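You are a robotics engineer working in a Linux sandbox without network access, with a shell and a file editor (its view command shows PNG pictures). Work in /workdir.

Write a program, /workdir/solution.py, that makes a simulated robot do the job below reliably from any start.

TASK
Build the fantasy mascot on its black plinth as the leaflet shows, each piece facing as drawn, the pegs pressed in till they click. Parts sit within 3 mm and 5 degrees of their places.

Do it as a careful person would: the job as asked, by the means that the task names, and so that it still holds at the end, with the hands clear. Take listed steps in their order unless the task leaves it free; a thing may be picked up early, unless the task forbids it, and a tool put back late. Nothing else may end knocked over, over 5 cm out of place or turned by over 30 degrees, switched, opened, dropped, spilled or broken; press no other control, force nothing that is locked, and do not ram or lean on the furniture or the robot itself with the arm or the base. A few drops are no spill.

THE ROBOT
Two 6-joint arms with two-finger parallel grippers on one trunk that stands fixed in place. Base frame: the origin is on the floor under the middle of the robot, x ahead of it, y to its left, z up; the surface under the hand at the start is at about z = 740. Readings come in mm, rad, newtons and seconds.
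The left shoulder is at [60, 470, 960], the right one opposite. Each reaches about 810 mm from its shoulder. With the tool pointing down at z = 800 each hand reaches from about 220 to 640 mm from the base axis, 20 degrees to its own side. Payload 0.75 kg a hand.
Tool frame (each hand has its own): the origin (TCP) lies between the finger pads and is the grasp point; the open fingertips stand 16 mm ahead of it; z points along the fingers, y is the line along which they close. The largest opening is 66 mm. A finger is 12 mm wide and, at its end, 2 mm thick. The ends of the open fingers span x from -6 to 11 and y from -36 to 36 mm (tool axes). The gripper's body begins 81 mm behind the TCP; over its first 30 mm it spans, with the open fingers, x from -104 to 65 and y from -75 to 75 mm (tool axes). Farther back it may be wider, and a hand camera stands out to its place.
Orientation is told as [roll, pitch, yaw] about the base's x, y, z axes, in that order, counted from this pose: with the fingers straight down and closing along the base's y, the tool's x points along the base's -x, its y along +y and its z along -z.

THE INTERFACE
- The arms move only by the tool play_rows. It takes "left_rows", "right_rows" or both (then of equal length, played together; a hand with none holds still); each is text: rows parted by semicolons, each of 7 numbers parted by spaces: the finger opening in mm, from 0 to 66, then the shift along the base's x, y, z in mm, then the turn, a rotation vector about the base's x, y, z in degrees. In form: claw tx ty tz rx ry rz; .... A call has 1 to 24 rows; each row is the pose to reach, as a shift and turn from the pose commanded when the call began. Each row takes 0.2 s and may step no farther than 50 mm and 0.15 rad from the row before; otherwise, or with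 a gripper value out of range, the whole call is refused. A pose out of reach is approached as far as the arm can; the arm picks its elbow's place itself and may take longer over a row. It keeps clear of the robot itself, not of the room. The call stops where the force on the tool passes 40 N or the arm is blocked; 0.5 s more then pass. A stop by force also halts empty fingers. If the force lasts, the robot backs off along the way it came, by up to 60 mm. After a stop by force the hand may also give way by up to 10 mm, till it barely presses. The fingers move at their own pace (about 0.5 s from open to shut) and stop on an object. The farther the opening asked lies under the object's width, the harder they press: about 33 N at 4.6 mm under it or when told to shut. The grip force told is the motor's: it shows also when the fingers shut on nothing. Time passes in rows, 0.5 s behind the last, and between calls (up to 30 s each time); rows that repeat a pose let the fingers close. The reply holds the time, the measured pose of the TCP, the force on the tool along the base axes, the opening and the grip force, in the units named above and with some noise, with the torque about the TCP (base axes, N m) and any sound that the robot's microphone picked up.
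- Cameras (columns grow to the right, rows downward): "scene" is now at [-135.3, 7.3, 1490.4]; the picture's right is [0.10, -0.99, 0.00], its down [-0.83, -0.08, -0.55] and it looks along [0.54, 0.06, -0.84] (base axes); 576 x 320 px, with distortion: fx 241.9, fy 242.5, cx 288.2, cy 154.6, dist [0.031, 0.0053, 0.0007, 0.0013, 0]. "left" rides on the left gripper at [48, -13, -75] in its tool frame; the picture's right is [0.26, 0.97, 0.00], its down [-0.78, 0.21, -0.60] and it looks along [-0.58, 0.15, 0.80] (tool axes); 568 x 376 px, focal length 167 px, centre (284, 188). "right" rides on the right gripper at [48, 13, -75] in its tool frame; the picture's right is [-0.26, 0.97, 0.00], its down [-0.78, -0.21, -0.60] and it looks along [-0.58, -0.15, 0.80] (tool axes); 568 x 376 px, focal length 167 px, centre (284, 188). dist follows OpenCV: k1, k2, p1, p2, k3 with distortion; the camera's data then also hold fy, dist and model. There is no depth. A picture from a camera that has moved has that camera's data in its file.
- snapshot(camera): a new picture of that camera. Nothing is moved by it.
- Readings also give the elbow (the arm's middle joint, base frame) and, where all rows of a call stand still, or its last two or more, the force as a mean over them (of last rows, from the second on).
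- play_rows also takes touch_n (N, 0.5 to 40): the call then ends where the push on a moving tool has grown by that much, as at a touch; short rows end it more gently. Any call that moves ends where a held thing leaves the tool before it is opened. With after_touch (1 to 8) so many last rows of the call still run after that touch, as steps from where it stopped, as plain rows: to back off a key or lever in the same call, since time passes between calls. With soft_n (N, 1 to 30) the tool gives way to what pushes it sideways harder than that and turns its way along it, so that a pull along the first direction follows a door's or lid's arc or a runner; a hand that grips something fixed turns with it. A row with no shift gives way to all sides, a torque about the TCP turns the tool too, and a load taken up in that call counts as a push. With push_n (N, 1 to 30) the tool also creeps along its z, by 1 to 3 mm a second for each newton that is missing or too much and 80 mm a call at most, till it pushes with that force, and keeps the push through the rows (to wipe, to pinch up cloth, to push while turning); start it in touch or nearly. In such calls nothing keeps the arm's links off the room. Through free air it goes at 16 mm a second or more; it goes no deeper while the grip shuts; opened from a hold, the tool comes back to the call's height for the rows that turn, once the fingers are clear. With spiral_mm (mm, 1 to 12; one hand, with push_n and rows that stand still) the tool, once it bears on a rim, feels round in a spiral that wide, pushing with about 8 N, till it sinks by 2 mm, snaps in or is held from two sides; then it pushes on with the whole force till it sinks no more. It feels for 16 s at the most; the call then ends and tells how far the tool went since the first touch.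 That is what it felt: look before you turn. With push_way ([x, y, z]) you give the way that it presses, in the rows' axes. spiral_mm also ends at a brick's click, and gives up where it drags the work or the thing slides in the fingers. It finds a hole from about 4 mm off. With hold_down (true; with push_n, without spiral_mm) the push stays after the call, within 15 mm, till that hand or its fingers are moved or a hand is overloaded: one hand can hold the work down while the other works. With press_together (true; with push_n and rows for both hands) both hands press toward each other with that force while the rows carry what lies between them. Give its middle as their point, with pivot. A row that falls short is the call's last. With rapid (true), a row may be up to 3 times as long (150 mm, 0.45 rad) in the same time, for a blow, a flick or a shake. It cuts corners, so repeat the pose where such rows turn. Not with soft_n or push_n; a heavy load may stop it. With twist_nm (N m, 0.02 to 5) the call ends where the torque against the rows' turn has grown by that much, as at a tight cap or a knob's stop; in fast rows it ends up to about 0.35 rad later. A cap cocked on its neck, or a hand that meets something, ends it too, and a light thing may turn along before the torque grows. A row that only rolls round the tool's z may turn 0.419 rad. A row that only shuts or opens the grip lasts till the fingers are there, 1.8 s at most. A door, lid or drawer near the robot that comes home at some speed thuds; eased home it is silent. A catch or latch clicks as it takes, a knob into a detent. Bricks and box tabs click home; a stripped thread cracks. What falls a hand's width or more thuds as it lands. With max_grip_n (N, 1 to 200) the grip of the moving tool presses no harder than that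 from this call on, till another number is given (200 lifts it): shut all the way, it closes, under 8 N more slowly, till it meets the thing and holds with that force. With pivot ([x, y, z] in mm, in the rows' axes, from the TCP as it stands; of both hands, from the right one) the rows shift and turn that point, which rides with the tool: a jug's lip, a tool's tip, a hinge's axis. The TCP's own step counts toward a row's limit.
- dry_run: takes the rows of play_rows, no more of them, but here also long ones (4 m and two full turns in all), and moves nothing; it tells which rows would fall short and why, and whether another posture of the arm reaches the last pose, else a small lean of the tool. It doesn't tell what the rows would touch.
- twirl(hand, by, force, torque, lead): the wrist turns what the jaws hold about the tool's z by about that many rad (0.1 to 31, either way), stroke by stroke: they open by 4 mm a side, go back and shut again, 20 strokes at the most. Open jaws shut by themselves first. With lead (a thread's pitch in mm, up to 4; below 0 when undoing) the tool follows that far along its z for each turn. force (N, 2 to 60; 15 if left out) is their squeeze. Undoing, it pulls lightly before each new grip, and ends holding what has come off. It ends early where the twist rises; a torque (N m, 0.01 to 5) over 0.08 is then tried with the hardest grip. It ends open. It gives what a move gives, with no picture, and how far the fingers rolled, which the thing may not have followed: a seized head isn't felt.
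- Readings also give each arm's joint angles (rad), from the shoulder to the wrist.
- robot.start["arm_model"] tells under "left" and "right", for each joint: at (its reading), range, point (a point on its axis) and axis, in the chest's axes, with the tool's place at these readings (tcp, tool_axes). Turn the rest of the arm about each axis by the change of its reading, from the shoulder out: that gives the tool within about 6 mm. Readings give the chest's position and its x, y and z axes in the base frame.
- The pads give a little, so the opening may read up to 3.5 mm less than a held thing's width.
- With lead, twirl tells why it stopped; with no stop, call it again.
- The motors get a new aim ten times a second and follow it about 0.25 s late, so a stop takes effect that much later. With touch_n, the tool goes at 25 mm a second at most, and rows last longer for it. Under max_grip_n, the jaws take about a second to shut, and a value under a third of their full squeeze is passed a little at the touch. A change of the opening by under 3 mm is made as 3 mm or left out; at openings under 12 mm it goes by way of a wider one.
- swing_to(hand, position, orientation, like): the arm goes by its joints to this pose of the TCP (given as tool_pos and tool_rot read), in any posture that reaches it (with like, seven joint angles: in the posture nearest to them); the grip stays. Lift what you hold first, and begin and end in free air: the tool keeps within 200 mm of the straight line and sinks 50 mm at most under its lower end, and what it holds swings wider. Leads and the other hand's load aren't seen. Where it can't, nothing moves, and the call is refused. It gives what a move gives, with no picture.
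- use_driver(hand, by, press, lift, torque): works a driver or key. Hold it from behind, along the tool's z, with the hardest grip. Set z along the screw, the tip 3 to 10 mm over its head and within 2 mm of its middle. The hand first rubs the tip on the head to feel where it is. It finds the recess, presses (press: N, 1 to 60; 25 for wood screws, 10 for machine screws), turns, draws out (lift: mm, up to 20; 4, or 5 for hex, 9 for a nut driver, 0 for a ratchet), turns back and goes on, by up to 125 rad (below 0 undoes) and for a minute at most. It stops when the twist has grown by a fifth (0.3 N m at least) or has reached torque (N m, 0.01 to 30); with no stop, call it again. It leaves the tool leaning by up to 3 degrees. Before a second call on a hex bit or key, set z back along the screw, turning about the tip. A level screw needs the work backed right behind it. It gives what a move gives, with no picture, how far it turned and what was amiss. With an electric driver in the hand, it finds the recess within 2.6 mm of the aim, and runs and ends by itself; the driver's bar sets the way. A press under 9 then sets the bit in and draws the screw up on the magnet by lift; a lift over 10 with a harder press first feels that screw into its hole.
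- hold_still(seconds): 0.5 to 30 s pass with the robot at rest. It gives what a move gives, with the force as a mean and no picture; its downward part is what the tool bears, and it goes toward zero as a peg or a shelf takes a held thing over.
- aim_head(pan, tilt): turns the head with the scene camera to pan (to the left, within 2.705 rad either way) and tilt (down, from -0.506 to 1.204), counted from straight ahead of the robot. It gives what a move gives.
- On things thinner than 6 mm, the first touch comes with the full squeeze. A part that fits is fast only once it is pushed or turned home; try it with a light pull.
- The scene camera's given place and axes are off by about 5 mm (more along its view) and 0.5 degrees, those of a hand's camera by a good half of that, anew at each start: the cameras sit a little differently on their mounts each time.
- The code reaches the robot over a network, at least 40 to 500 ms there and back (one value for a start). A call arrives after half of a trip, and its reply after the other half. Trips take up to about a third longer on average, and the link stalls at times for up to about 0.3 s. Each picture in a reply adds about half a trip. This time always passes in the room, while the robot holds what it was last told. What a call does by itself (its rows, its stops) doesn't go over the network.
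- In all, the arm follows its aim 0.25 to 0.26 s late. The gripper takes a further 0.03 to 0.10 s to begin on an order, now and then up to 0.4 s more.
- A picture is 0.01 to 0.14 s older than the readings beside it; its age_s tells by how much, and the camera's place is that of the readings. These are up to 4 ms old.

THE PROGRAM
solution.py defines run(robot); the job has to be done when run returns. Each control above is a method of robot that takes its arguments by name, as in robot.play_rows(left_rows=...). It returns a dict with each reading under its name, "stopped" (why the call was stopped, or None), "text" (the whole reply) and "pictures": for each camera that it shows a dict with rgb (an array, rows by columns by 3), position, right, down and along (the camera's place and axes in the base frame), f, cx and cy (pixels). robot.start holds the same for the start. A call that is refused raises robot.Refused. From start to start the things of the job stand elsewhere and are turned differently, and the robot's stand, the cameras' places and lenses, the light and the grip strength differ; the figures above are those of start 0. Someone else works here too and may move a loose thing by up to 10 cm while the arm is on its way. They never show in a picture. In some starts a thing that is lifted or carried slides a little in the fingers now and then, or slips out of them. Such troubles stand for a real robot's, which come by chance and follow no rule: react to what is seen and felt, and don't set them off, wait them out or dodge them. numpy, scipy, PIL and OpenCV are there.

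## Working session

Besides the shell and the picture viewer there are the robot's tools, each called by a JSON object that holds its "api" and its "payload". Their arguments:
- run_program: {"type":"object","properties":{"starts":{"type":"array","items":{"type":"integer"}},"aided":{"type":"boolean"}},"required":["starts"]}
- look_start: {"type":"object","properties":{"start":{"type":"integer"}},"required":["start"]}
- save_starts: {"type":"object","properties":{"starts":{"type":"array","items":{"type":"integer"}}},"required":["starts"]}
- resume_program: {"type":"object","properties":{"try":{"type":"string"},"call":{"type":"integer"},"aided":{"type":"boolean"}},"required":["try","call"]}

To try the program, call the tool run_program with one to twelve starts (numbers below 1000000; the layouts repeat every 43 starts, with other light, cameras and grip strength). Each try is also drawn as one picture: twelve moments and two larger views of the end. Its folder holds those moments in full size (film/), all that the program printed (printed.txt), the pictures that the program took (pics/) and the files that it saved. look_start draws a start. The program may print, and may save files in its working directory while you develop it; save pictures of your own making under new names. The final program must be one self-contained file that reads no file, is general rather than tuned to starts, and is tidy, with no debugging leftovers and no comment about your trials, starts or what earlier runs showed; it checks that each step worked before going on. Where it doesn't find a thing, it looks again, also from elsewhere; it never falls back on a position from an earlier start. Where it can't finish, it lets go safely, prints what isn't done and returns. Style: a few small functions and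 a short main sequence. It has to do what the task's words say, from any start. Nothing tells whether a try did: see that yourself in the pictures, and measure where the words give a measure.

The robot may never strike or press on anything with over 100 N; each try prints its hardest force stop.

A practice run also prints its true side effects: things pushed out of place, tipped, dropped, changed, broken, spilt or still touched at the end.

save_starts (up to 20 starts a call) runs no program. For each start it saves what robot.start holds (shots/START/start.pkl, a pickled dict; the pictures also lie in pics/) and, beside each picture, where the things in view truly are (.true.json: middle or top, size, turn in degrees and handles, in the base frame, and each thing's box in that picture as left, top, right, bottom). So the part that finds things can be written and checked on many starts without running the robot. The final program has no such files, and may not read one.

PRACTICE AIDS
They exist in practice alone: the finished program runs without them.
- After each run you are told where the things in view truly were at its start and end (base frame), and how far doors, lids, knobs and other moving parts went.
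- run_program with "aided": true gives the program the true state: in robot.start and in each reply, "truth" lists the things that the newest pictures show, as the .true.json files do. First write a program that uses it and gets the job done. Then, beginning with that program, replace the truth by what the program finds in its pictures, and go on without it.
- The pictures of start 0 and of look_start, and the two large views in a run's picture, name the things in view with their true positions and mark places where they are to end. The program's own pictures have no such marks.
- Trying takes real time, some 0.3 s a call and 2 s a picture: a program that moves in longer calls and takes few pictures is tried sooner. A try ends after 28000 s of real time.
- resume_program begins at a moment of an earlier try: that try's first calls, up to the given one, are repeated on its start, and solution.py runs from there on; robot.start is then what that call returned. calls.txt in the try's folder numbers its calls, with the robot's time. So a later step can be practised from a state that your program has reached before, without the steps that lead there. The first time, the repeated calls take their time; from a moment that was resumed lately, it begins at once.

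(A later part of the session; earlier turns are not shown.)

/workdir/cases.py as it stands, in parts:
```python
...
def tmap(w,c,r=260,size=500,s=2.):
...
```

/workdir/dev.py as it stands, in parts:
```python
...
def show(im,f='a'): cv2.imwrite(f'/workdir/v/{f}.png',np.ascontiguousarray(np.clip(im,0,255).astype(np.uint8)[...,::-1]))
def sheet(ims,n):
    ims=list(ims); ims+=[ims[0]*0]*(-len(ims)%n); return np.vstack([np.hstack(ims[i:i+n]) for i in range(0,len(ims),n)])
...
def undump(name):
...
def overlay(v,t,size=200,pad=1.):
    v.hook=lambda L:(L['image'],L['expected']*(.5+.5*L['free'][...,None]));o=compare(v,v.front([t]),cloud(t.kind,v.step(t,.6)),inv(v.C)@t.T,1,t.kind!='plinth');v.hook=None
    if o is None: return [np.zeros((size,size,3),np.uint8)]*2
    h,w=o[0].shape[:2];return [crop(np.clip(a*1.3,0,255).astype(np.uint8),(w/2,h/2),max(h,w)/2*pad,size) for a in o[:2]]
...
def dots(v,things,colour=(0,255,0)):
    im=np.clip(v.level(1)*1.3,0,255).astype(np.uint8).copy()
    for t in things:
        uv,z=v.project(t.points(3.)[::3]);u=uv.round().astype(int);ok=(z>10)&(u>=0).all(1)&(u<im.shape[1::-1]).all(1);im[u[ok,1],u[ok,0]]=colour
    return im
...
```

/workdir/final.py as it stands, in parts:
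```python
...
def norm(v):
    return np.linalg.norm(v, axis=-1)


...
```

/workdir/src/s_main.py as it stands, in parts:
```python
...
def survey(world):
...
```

```bash
cd /workdir && cat src/g_world.py; grep -n "def " src/a_geo.py src/c_model.py; sed -n '/^def finger_section/,/^def [a-z_]*hand_m/p' src/c_model.py | head -60
```

```text
# ---------------------------------------------------------------- what is where

TABLE, DECK = 740., 762.
# Sections of a finger: z, x from, x to, y from, y to (y counts from half the opening).
FINGER = np.array([[16, -2, 10, 0, 2], [0, -4.5, 12, 1, 8.5], [-38, -16, 20, 6, 22], [-47, -20, 23, 7, 25.5],
                   [-57, -22, 25, 7.5, 25.5], [-62, -20, 20, 8, 30], [-75, -20, 20, 8, 30]])
FINGER_Z = np.array([15, 12.5, 9.5, 6, 2, -3, -9, -16, -24, -33, -43, -53, -66])
# The rest of a hand as balls: x, y, z, radius.
PALM = np.array([[0, y, -92, 26] for y in range(-57, 58, 19)] + [[46, y, -90, 22] for y in (-13, 13)]
                + [[-35, 0, -115, 26], [-55, 0, -112, 26], [0, 0, -130, 38], [0, 0, -165, 38], [0, 0, -200, 38]]
                + [[x, y, z, 19] for x in (-68, -88) for y in (-9, 9) for z in (-97, -117)], float)


def finger_section(z):
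    return [np.interp(-z, -FINGER[:, 0], column) for column in FINGER.T[1:]]


def finger_balls():
    x0, x1, y0, y1 = finger_section(FINGER_Z)
    r = (y1 - y0) / 2
    return np.vstack([np.c_[x0 + r + (x1 - x0 - 2 * r) * k, y0 + r, FINGER_Z, r] for k in np.linspace(0, 1, 3)])


def hand_balls(opening):
    """Balls that fill a hand, in the tool's frame, for one opening or many."""
    fingers = finger_balls() + np.multiply.outer(opening, [[0, .5, 0, 0]])
    return np.concatenate([fingers, fingers * [1, -1, 1, 1], np.broadcast_to(PALM, np.shape(opening) + PALM.shape)], -2)


def hand_solids(opening):
    """Corners of the convex blocks that a hand hides things behind."""
    levels = (17, 11, 5, -2, -12, -24, -38, -47, -57, -75)
    sections = []
    for z in levels:
        x0, x1, y0, y1 = finger_section(z)
        rim = (17 - z) / 25
        sections.append(box((x0 - rim, x1 + rim), np.array([y0 - rim / 2, y1 + rim]) + opening / 2, [z]))
    slices = [np.vstack(pair) * [1, side, 1] for pair in zip(sections, sections[1:]) for side in (1, -1)]
    return slices + [box((-22, 22), (-77, 77), (-72, -112)), box((-106, -20), (-28, 28), (-80, -135)),
                     box((-35, 35), (-35, 35), (-112, -220)), box((22, 67), (-30, 30), (-72, -110))]


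class Thing:
    def __init__(self, kind, T):
        self.kind, self.T, self.seated = kind, T, False

    def points(self, step=2.):
        return apply(self.T, cloud(self.kind, step)[0])

    @property
    def middle(self):
        points = self.points(4.)
        return (points.min(0) + points.max(0)) / 2


class World:
    """The arms, the pieces with the plinth first, and the outlines of the racks and of the leaflet."""

    def __init__(self, robot):
        self.robot, self.clicks = robot, 0
        left, right = self.arms = [Arm(self, name) for name in SIDES]
        left.other, right.other = right, left
        self.things, self.racks, self.leaflet, self.clutter = [], [], None, np.zeros((0, 3))
        self.greys = {name: [] for name in ('scene', *SIDES)}
        self.extent = np.array([[400., -300], [450, 300]])

    def call(self, control, **arguments):
        """Works one of the robot's controls, and takes note of the readings and the sounds."""
        try:
            reply = getattr(self.robot, control)(**arguments)
        except self.robot.Refused as refusal:
            raise Trouble('a move was refused') from refusal
        self.clicks += str(reply.get('heard')).count('snap')
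        for arm in self.arms:
            arm.note(reply)
        return reply

    def widen(self, places):
        """Takes note that the table reaches to these places."""
        places = np.r_[self.extent, places[:, :2]]
        self.extent = np.array([places.min(0), places.max(0)])

    @property
    def plinth(self):
        return self.things[0]

    def decks(self):
        """Corners of the tops of the plinth and of the racks."""
        return self.racks + [apply(thing.T, [[-105, -55, 0], [105, -55, 0], [105, 55, 0], [-105, 55, 0]])
                             for thing in self.things[:1]]

    def blocks(self):
        """The plinth and the racks as the planes round them."""
        return [planes_of(np.r_[top, top - 100 * UP]) for top in self.decks()]
src/a_geo.py:28:def turn(vector):
src/a_geo.py:32:def turn_of(R):
src/a_geo.py:36:def pose(R=np.eye(3), p=(0, 0, 0)):
src/a_geo.py:43:def shift(x=0., y=0., z=0.):
src/a_geo.py:47:def inv(T):
src/a_geo.py:51:def apply(T, points):
src/a_geo.py:57:def norm(v):
src/a_geo.py:61:def unit(v):
src/a_geo.py:65:def step_pose(d):
src/a_geo.py:69:def step_of(T):
src/a_geo.py:73:def adjoint(T):
src/a_geo.py:78:def weight(mm, rad):
src/a_geo.py:82:def box(xs, ys, zs):
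src/a_geo.py:86:def planes_of(corners):
src/c_model.py:4:def paint(part, v, u):
src/c_model.py:21:def skin(part, v, u):
src/c_model.py:33:def facets(grid):
src/c_model.py:39:def spacing(part, step):
src/c_model.py:48:def decorate(part, points, colours):
src/c_model.py:59:def peg_grid(x, y, z0, z1, width, step):
src/c_model.py:71:def loft_cloud(part, step, v, u):
src/c_model.py:90:def join_faces(faces):
src/c_model.py:96:def plinth_cloud(step):
src/c_model.py:113:def part_of(kind):
src/c_model.py:122:def cloud(kind, step):
src/c_model.py:131:def length_of(kind):
src/c_model.py:136:def middle_of(kind):
```

```bash
cd /workdir && cat > t7.py <<'E'
from cases import *
ims=[]
for run,c in (('045_start98',(620,0)),('045_start102',(610,-60)),('045_start111',(640,-130)),('045_start91',(620,-240)),('045_start98',(680,310)),('045_start102',(400,-230))):
    w=undump(f'runs/{run}/survey.pkl')[0];ims.append(tmap(w,c,170,480))
show(sheet(ims,3))
E
python3 t7.py
```

```text
(no output)
```

View /workdir/v/a.png

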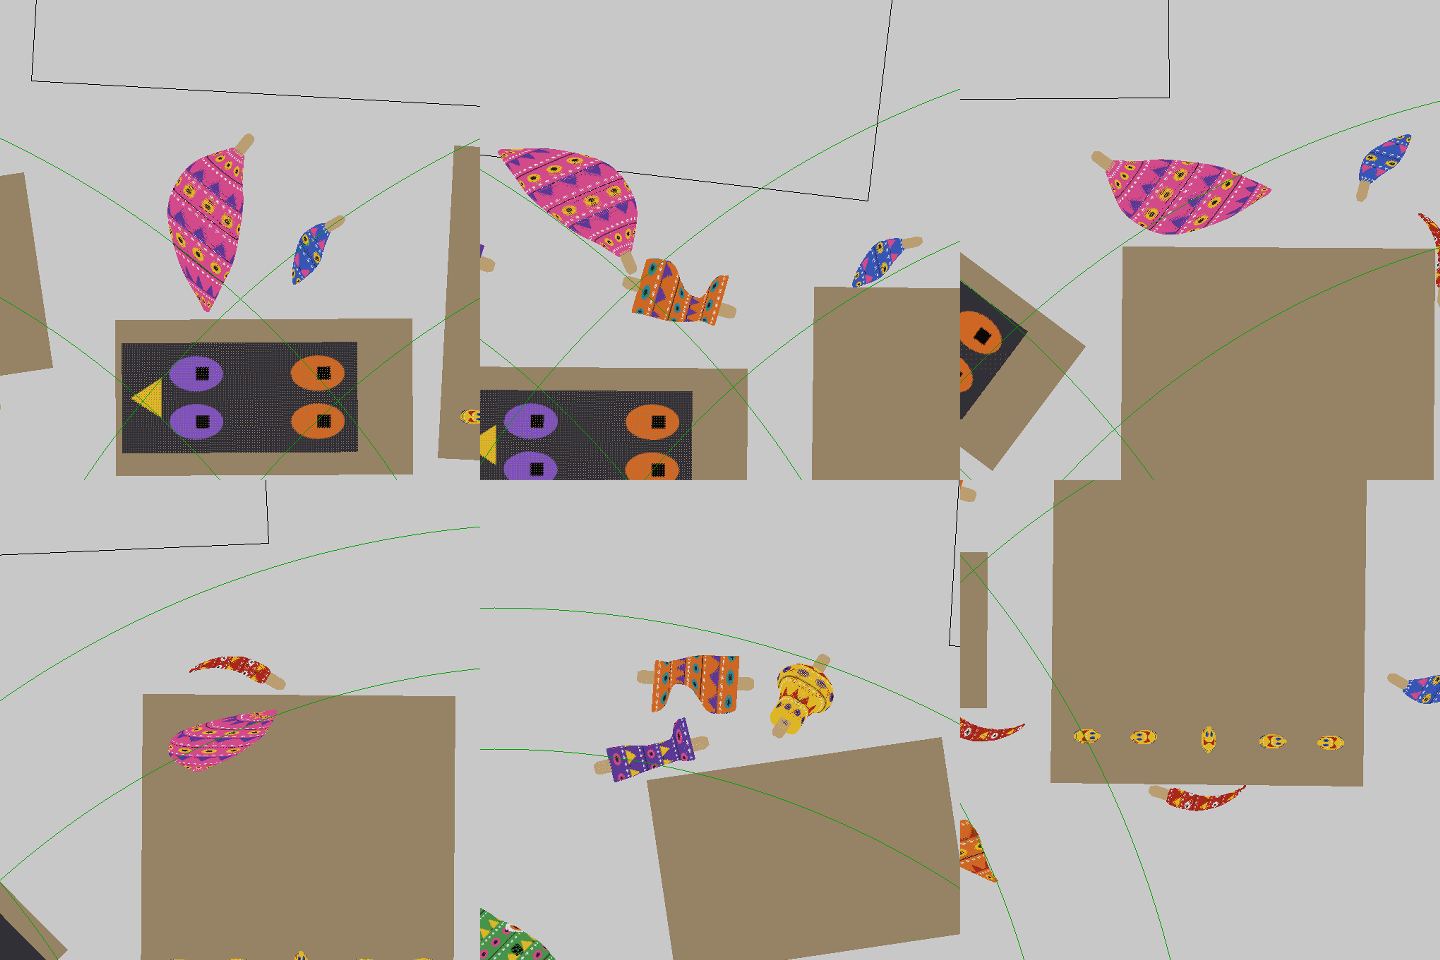

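```bash
cd /workdir && ./lg 045_start98 270 310 . 12 330; ./lg 045_start102 736 765 . 10 330; ./lg 046_start98 346 366 . 8 330; cat > t8.py <<'E'
from dev import *
ims=[]
for f,k in (('runs/045_start98/trouble_180.pkl','hind leg'),('runs/045_start102/trouble_356.pkl','right wing')):
    w,M,V=undump(f);v=V[-1];t=min([t for t in w.things if t.kind==k],key=lambda t:norm(t.middle-v.C[:3,3]))
    ims.append(np.hstack([dots(v,[t])]+overlay(v,t,376)))
show(np.vstack(ims))
E
python3 t8.py
```

```text
[291 60] match hind leg [0.287] [33.] [1. -0.2 -1.3] mm [0.1 -0.8 0.2] deg
[291 60] wide match [0.702] [197. 150.] [-12.1 5.4 -12.6] mm [6.8 2.7 -12. ] deg
[291 60] TROUBLE 180 the hind leg is not where it was ['clear_site', 'push', 'come_to_loose']
[309 61] match hind leg [0.119] [4881.] [-0. -0.2 -0.1] mm [-0.3 -0.2 -0.3] deg
[309 75] pushes left 1343 652 1500 520
[309 79] SITE hind leg [705.8 327.9 747.7] yaw -4 tilt 89 low 737.6 30.0 4.917981778314243 ('push', 'left', 'hind leg')
[747 223] match right wing [0.427] [793.] [1.7 -2.2 0.8] mm [-2.1 -0.1 -1.3] deg
[747 224] wide match [0.489] [826. 828.] [5.3 -1.9 1.1] mm [-2.6 -0.3 -0.2] deg
[747 224] TROUBLE 356 the right wing is not where it was ['clear_site', 'push', 'come_to_loose']
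[764 225] match right wing [0.188] [8684.] [-0.1 -0. 0.1] mm [-0.1 -0. -0. ] deg
[764 230] pushes left 964 14 211 67
[764 231] SITE right wing [641.3 38.9 744.1] yaw 133 tilt 113 low 736.7 30.0 10.948757081672957 ('push', 'left', 'right wing')
[346 14] blue 40.6 [134. 138. 161. 204.]
[346 14] [458. -453. 751.] [('right ear', 0.12), ('right ear', 0.12), ('right ear', 0.12)]
[346 14] [458. -453. 751.] [('right ear', 0.1)]
[346 14] DRAG result [-30. 0. 0.] [0.7 0.2 0.7] turn [1. 2. 12.]
[346 14] DRAG plan tail [485.1 214.4 747.3] yaw 8 tilt 92 low 738.6 cost 0.0 at [490. 217. 764.] z [0.04 -0.5 -0.87] y [-0.36 -0.81 0.45] w 0 p 0 wedge 0.00
[355 15] match tail [0.524] [1452.] [3.3 -0.1 -1.9] mm [1.3 -3.2 6.3] deg
[355 15] wide match [0.573] [1508. 1542.] [7.1 6.1 -5.4] mm [7.4 -5. 12.3] deg
[355 15] TROUBLE tail the tail is not where it was
```

View /workdir/v/a.png

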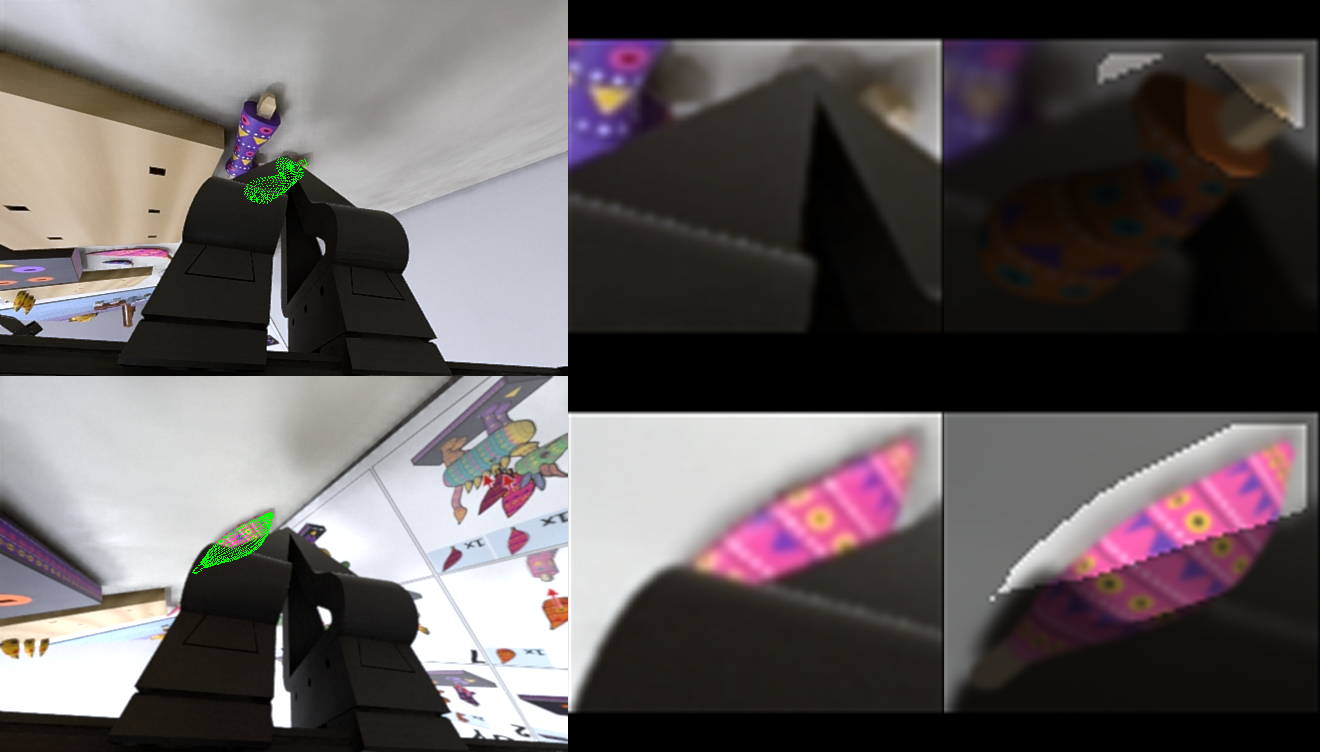

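```bash
cd /workdir && cp -r src bak/src_ctx14a && grep -n "fingertips\|upright" src/*.py && sed -n '/^def upright/,/^$/p' src/*.py && sed -n 50,60p src/a_geo.py && cat ed.py && cat src/q_seat.py
```

```text
src/i_find.py:14:def upright(places, z):
src/i_find.py:34:    images, middle = [], apply(upright(np.add(low, high) / 2, z), points.mean(0))
src/i_find.py:41:        scores = np.mean([likeness(view, image, points, values.astype(np.float32), upright(places, z))
src/i_find.py:45:    return upright(best[0], z), scores.max()
src/i_find.py:159:        world.plinth.T, out = upright(x[-3:], DECK), [x[:-3]]
src/k_move.py:11:    """The hand's balls with a margin that grows away from the fingertips."""
src/n_grasp.py:28:def fingertips(places):
src/o_plan.py:19:# Where the fingertips may press on top of a piece.
src/q_seat.py:266:    """Presses on top of a piece with the shut fingertips."""
src/q_seat.py:268:    pokes = fingertips(np.tile([*spot, points[norm(points[:, :2] - spot) < 6, 2].max()], (800, 1)))
src/r_free.py:31:    moves = upright(RANDOM.normal(size=(800, 3)) * [45, 45, 1], 0)
src/r_free.py:48:    begin = fingertips(starts[which])
def upright(places, z):
    """Poses for rows of x, y and yaw."""
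    places = np.asarray(places, float)
    return pose(spin(2, places[..., 2]), np.concatenate([places[..., :2], np.full_like(places[..., :1], z)], -1))


def apply(T, points):
    points = np.asarray(points)
    place = T[..., None, :3, 3] if points.ndim > 1 else T[..., :3, 3]
    return points @ np.swapaxes(T[..., :3, :3], -1, -2) + place


def norm(v):
    return np.linalg.norm(v, axis=-1)


def sub(f,old,new,n=1):
    p='/workdir/src/'+f+'.py';s=open(p).read()
    assert s.count(old)>=1,('missing',f,old[:60])
    assert n==0 or s.count(old)==n,('count',f,s.count(old),old[:60])
    open(p,'w').write(s.replace(old,new))
def redef(f,name,new):
    import re
    p='/workdir/src/'+f+'.py';s=open(p).read()
    m=re.search(r'^def %s\(.*?(?=\n\n\n|\n*\Z)'%name,s,re.S|re.M);assert m,(f,name)
    open(p,'w').write(s[:m.start()]+new.strip('\n')+s[m.end():])
# ---------------------------------------------------------------- seating a piece


def depth_of(kind):
    """How deep a piece's joint goes."""
    pegs = part_of(kind).get('pegs')
    return -pegs[0][3] if pegs else 12


def joint_of(kind):
    return np.array(JOINTS.get(kind, (0, 0, 0)), float)


def assembly(world):
    return [world.plinth] + [thing for thing in world.things if thing.seated]


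def hosts_of(world, seat):
    """The things to go by in seating a piece."""
    legs = [thing for thing in assembly(world) if seat.kind == 'body' and thing.kind.endswith('leg')]
    return [host_of(world, seat)] + legs


def showing(obstacles, cameras, things, joint, reach):
    """How large the things' surfaces within about a reach of a joint show in cameras."""
    points = np.vstack([thing.points(2.) for thing in things])
    normals = np.vstack([cloud(thing.kind, 2.)[1] @ thing.T[:3, :3].T for thing in things])
    worth = norm(normals) / (reach ** 2 + norm(points - joint) ** 2) ** 2
    chosen = RANDOM.choice(len(points), 24, p=worth / worth.sum())
    points, normals = points[chosen], unit(normals[chosen])
    x, y, z = np.moveaxis(apply(inv(cameras), points), -1, 0)
    rays, steps = unit(cameras[:, None, :3, 3] - points), np.cumsum(np.linspace(4, 9, 16))
    sizes = np.maximum((rays * normals).sum(-1), 0) * (np.abs(y + .58 * z) < .5 * z) * (np.abs(x) < 1.6 * z) * (130 / z) ** 2
    i, j = np.nonzero(sizes)
    lines = (points + 3 * normals)[j, None] + rays[i, j, None] * steps[:, None]
    sizes[i, j] *= obstacles.gaps(np.dstack([lines, np.tile(1.5 + steps / 25, (len(i), 1))]), 1) > 0
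    return sizes.mean(1)


def watch(world, arm, groups, joint, views):
    """A picture that shows groups of things round a joint well, from another side than the given views; None if there is no way."""
    obstacles = Obstacles(world, [], [arm.other])
    for distances, count in (((115, 190), 4000), ((130, 300), 15000)):
        q, sight = (found[:250] for found in viewpoints(obstacles, arm, joint + 5 * UP, distances, .1, count))
        if len(q) < 15 and count < 5000 or not len(q):
            continue
        cameras = arm.pose_at(q) @ arm.lens
        costs = .02 * effort(q, arm.q) + sum(1.5 * (sight @ unit(joint - view.C[:3, 3])) ** 2 for view in views)
        for things, reach in product(groups, (15, 70)):
            costs -= .5 * np.log(showing(obstacles, cameras, things, joint, reach) + .01)
        for i in np.argsort(costs)[:6]:
            way = route(obstacles, arm, q[i])
            if way is not None:
                say('  watch', len(q), costs[i].round(1), sight[i].round(2))  # DEV
                arm.trim = np.zeros(6)
                with suppress(Stopped):
                    follow({arm: way}, still=True)
                return snapshot(world, arm.name)


def is_level(thing):
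    return thing.kind in ('plinth', 'body')


def spread_of(host):
    return 3, (.001, .001, .01) if is_level(host) else .015


def move_mascot(world, moved, before):
    """Lets the rest of the mascot follow parts that have moved; small ones tell nothing of its turn."""
    T = moved[0].T
    move = pose(spin(2, turn_of(T[:3, :3] @ before[:3, :3].T)[2] * is_level(moved[0])), T[:3, 3]) @ shift(*-before[:3, 3])
    for other in assembly(world):
        if other not in moved:
            other.T = move @ other.T


def match_host(world, host, views):
    before = host.T
    found = match(host, views, (1.5, .005), spread_of(host), shift(*host.middle), [12, 12, 1, 0, 0, .1])
    move_mascot(world, [host], before)
    return found


def measure(world, thing, hosts, views):
    """Fits a piece and what it goes on to views. Tells whether both match; if not, their poses are kept."""
    holder, pair = holder_of(world), [thing] + hosts
    for again in (False, True):
        before = [each.T for each in pair]
        result = fit([[thing], hosts], views, [(2, .04), spread_of(hosts[0])], (2, 1.4, 1, 1, .7, .7, .7),
                     sways(views, holder), holder=holder)
        say('  measure', result.misfit, result.pixels, 'piece', change(before[0], thing.T), 'host', change(before[1], hosts[0].T))  # DEV
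        found = matched(result, .48 if again else .38)
        if found.all():
            move_mascot(world, hosts + [thing], before[1])
            break
        for each, T in zip(pair, before):
            each.T = T
        if again or result.pixels.min() < 60:
            break
        if not found[1]:
            match_host(world, hosts[0], views)
        if not found[0]:
            match(thing, views, sways(views, holder), (2.5, .1), *leeway(holder, thing), holder)
    if holder:
        holder.grip = inv(holder.tool) @ thing.T
    return found.all()


def sight_joint(world, thing, seat, views, arms):
    """Measures a piece against its seat, with a new picture by each of the arms in turn till both match.

    If the two hands' pictures never agree, those of the last arm decide.
    """
    hosts, joint = hosts_of(world, seat), apply(goal_of(world, seat), joint_of(seat.kind)) + 4 * UP
    for arm in arms:
        view = watch(world, arm, [[thing], hosts], joint, [view for view in views if view.arm is arm])
        views += [view] if view else []
        if len(views) > 2 and measure(world, thing, hosts, views):
            return True
    views = [view for view in views if view.arm is arms[-1]]
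    return len(views) > 1 and measure(world, thing, hosts, views)


def pushing(arm, point, force):
    """By how much the aims must lead the joints for the hand to push at a point with a force."""
    return jacobian(arm.side, arm.q, point)[:3].T @ force / 1000 / STIFFNESS


def offset_of(thing, goal):
    """Where the end of a piece's joint is, from where it belongs, and how the piece is turned."""
    T, tip = inv(goal) @ thing.T, joint_of(thing.kind) - depth_of(thing.kind) * UP
    return apply(T, tip) - tip, turn_of(T[:3, :3])


def line_up(arm, goal, height):
    """Steers the held piece to a height over a pose."""
    for count in range(7):
        off, turned = offset_of(arm.load, goal)
        say('    off', off.round(2), np.degrees(turned).round(1))  # DEV
        if norm(off[:2]) < .5 + .1 * count and abs(off[2] - height) < 2.2 and norm(turned) < .02:
            break
        steer(arm, goal @ shift(z=height) @ inv(arm.grip))


def entered(thing, goal):
    off = offset_of(thing, goal)[0]
    return off[2] < depth_of(thing.kind) - 3 and norm(off[:2]) < 2.5


def lower_in(arm, goal):
    """Lowers the held piece toward a pose, and again if the arm strayed. Tells whether it went in."""
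    depth = depth_of(arm.load.kind)
    for _ in range(2):
        line_up(arm, goal, depth + 4)
        glide(arm, goal @ shift(z=.45 * depth) @ inv(arm.grip), pace=.12)
        off = offset_of(arm.load, goal)[0]
        say('  in?', entered(arm.load, goal), off.round(1), arm.force)  # DEV
        if entered(arm.load, goal):
            return True
        glide(arm, shift(z=depth + 6 - off[2]) @ arm.tool, pace=.2, still=True)
        if norm(off[:2]) < .8:
            break
    return False


def insert(world, arm, seat):
    """Puts the held piece's joint into its seat. It counts as seated if pictures or a click confirm that."""
    thing, depth, goal, clicks = arm.load, depth_of(seat.kind), goal_of(world, seat), world.clicks
    q = arm.joints_for(goal @ pose(p=np.outer([depth + 12, 0], UP)) @ inv(arm.grip))
    make_room(world, arm, *q)
    travel(world, arm, q[0], still=True)
    for attempt in range(7):
        check_hold(arm)
        if not sight_joint(world, thing, seat, [snapshot(world, arm.name)], [arm.other] * 3):
            raise Trouble('the %s or its seat is not to be seen' % seat.kind)
        goal = goal_of(world, seat)
        if lower_in(arm, goal @ pose(p=spin(2, 2.4 * attempt)[0] * .3 * attempt)):
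            glide(arm, goal @ shift(z=1) @ inv(arm.grip), pace=.15, still=True)
            say('  down', *offset_of(thing, goal))  # DEV
            views = both_views(world)
            seen = measure(world, thing, hosts_of(world, seat), views) or sight_joint(world, thing, seat, views, [arm.other] * 2)
            say('  seen', seen, *offset_of(thing, goal_of(world, seat)))  # DEV
            if world.clicks > clicks or entered(thing, goal_of(world, seat)):
                thing.seated = seen or world.clicks > clicks
                return
            glide(arm, shift(z=depth + 8) @ arm.tool, pace=.2, still=True)
    raise Trouble('the %s did not find its hole' % seat.kind)


def push_way(world, seat, point):
    """The way to push from a point: toward the joint, but not so that the body rocks on its legs."""
    joint = apply(goal_of(world, seat), joint_of(seat.kind) - 7 * UP)
    point, joint = apply(inv(world.plinth.T), np.array([point, joint]))
    slopes = np.mgrid[-.4:.41:.02, -.4:.41:.02].reshape(2, -1).T
    at_joint, at_legs = (point[:2] + slopes * (point[2] - z) for z in (joint[2], 58))
    costs = (norm(slopes) / .25) ** 2 + (norm(at_joint - joint[:2]) / 6) ** 2 * (seat.kind != 'body')
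    costs += (norm(np.maximum(np.abs(at_legs) - [42, 17], 0)) / 12) ** 2 * (seat.host != 'plinth')
    return world.plinth.T[:3, :3] @ np.r_[slopes[costs.argmin()], -1]


def press(world, arm, seat, T, point, most):
    """Pushes from the tool's pose T, harder and harder, till it clicks or the fingers begin to slide."""
    rest, clicks, opening = resting_aim(arm, arm.joints_for(T)), world.clicks, arm.opening
    way, give = push_way(world, seat, point), 4.5 + .045 * max(point[2] - DECK - 58, 0)
    for force in np.r_[5, 9, 12:most + 1:2]:
        reply = play({arm: np.linspace(arm.aim, rest + pushing(arm, point, force * way), 3)[1:]}, rest=0)
        if force < 10:
            start = arm.tool
        moved = apply(arm.tool @ inv(start), point) - point
        say('    press', force, moved.round(1), np.degrees(turn_of(arm.tool[:3, :3] @ T[:3, :3].T)).round(1), arm.force, arm.opening)  # DEV
        if cut_short(reply) or world.clicks > clicks or norm(moved * [1, 1, 1.7]) > give or arm.opening < opening - .6:
            break
    say('  PRESSED', force, 'of', round(most), way.round(2), moved.round(1), arm.force, round(arm.opening - opening, 1), world.clicks - clicks)  # DEV
    play({arm: np.linspace(arm.aim, resting_aim(arm, arm.q), 4)[1:]})


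def release(world, arm):
    let_go(arm, crowding(Obstacles(world, [arm.load]), arm, held(arm), arm.load.T)[1][0])


def press_held(world, arm, seat):
    """Presses the held piece in, as hard as its grasp will bear."""
    goal = goal_of(world, seat)
    T = goal @ shift(z=offset_of(arm.load, goal)[0][2]) @ inv(arm.grip)
    press(world, arm, seat, T, apply(arm.tool, np.array([PAD_MIDDLE, 0, 8])), np.clip(20 + 45 * arm.grasp.wedge[0], 12, 34))


def best_of(options):
    """The arm with the best of its grasps, and that grasp."""
    arm = min(options, key=lambda arm: options[arm].cost.min(initial=np.inf))
    if not len(options[arm].cost):
        raise Trouble('no hand can get at the piece')
    return arm, options[arm].take([options[arm].cost.argmin()])


def sight_seated(world, arm, thing, seat):
    """Measures by one hand's camera where a seated piece and the rest of the mascot are."""
    group, view = [thing] + hosts_of(world, seat), snapshot(world, arm.name)
    before = [each.T for each in group]
    result = fit([group], [view], [(3, (.002, .002, .01))], (3, 2, 1.4, 1, 1, .7), (.3, .002))
    say('  seated', result.misfit, result.pixels, change(before[0], thing.T))  # DEV
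    if not matched(result, .5):
        for each, T in zip(group, before):
            each.T = T
        raise Trouble('the %s is not where it was' % thing.kind)
    move_mascot(world, group, before[0])


def press_anew(world, thing, seat, tried):
    """Takes a piece that stands loose in its seat where it widens under the fingers, and presses again."""
    grasps, obstacles = unlike(grasps_of(thing.kind), tried), Obstacles(world, [thing])
    grasps = grasps.plus((np.clip(.3 - grasps.wedge, 0, .6) / .15) ** 2)
    arm, grasp = best_of({arm: seatable(obstacles, arm, thing.kind, grasps, thing.T, 200) for arm in world.arms})
    say('  ANEW', arm.name, tell(grasp))  # DEV
    tried.append(grasp.G[0])
    come_to(world, arm, thing, grasp)
    sight_seated(world, arm, thing, seat)
    take_hold(arm, thing, grasp)
    fit_load(arm, [snapshot(world, arm.name)])
    press_held(world, arm, seat)
    release(world, arm)


def poke(world, thing, seat, spot):
    """Presses on top of a piece with the shut fingertips."""
    points, obstacles = cloud(thing.kind, 1.)[0], Obstacles(world, [thing])
    pokes = fingertips(np.tile([*spot, points[norm(points[:, :2] - spot) < 6, 2].max()], (800, 1)))
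    options = {arm: pokes.plus(strain(arm, pokes, thing.T)).varied(60) for arm in world.arms}
    arm, way = best_of({arm: found.plus(crowding(obstacles, arm, found, thing.T)[0]) for arm, found in options.items()})
    say('  POKE', arm.name, spot, tell(way))  # DEV
    come_to(world, arm, thing, way)
    sight_seated(world, arm, thing, seat)
    T = thing.T @ way.G[0]
    for _ in range(2):
        steer(arm, T @ shift(z=-8))
    glide(arm, T, pace=.1)
    press(world, arm, seat, T, apply(T, np.array([PAD_MIDDLE, 0, 16])), 30)
    glide(arm, T @ shift(z=-BACK))
```

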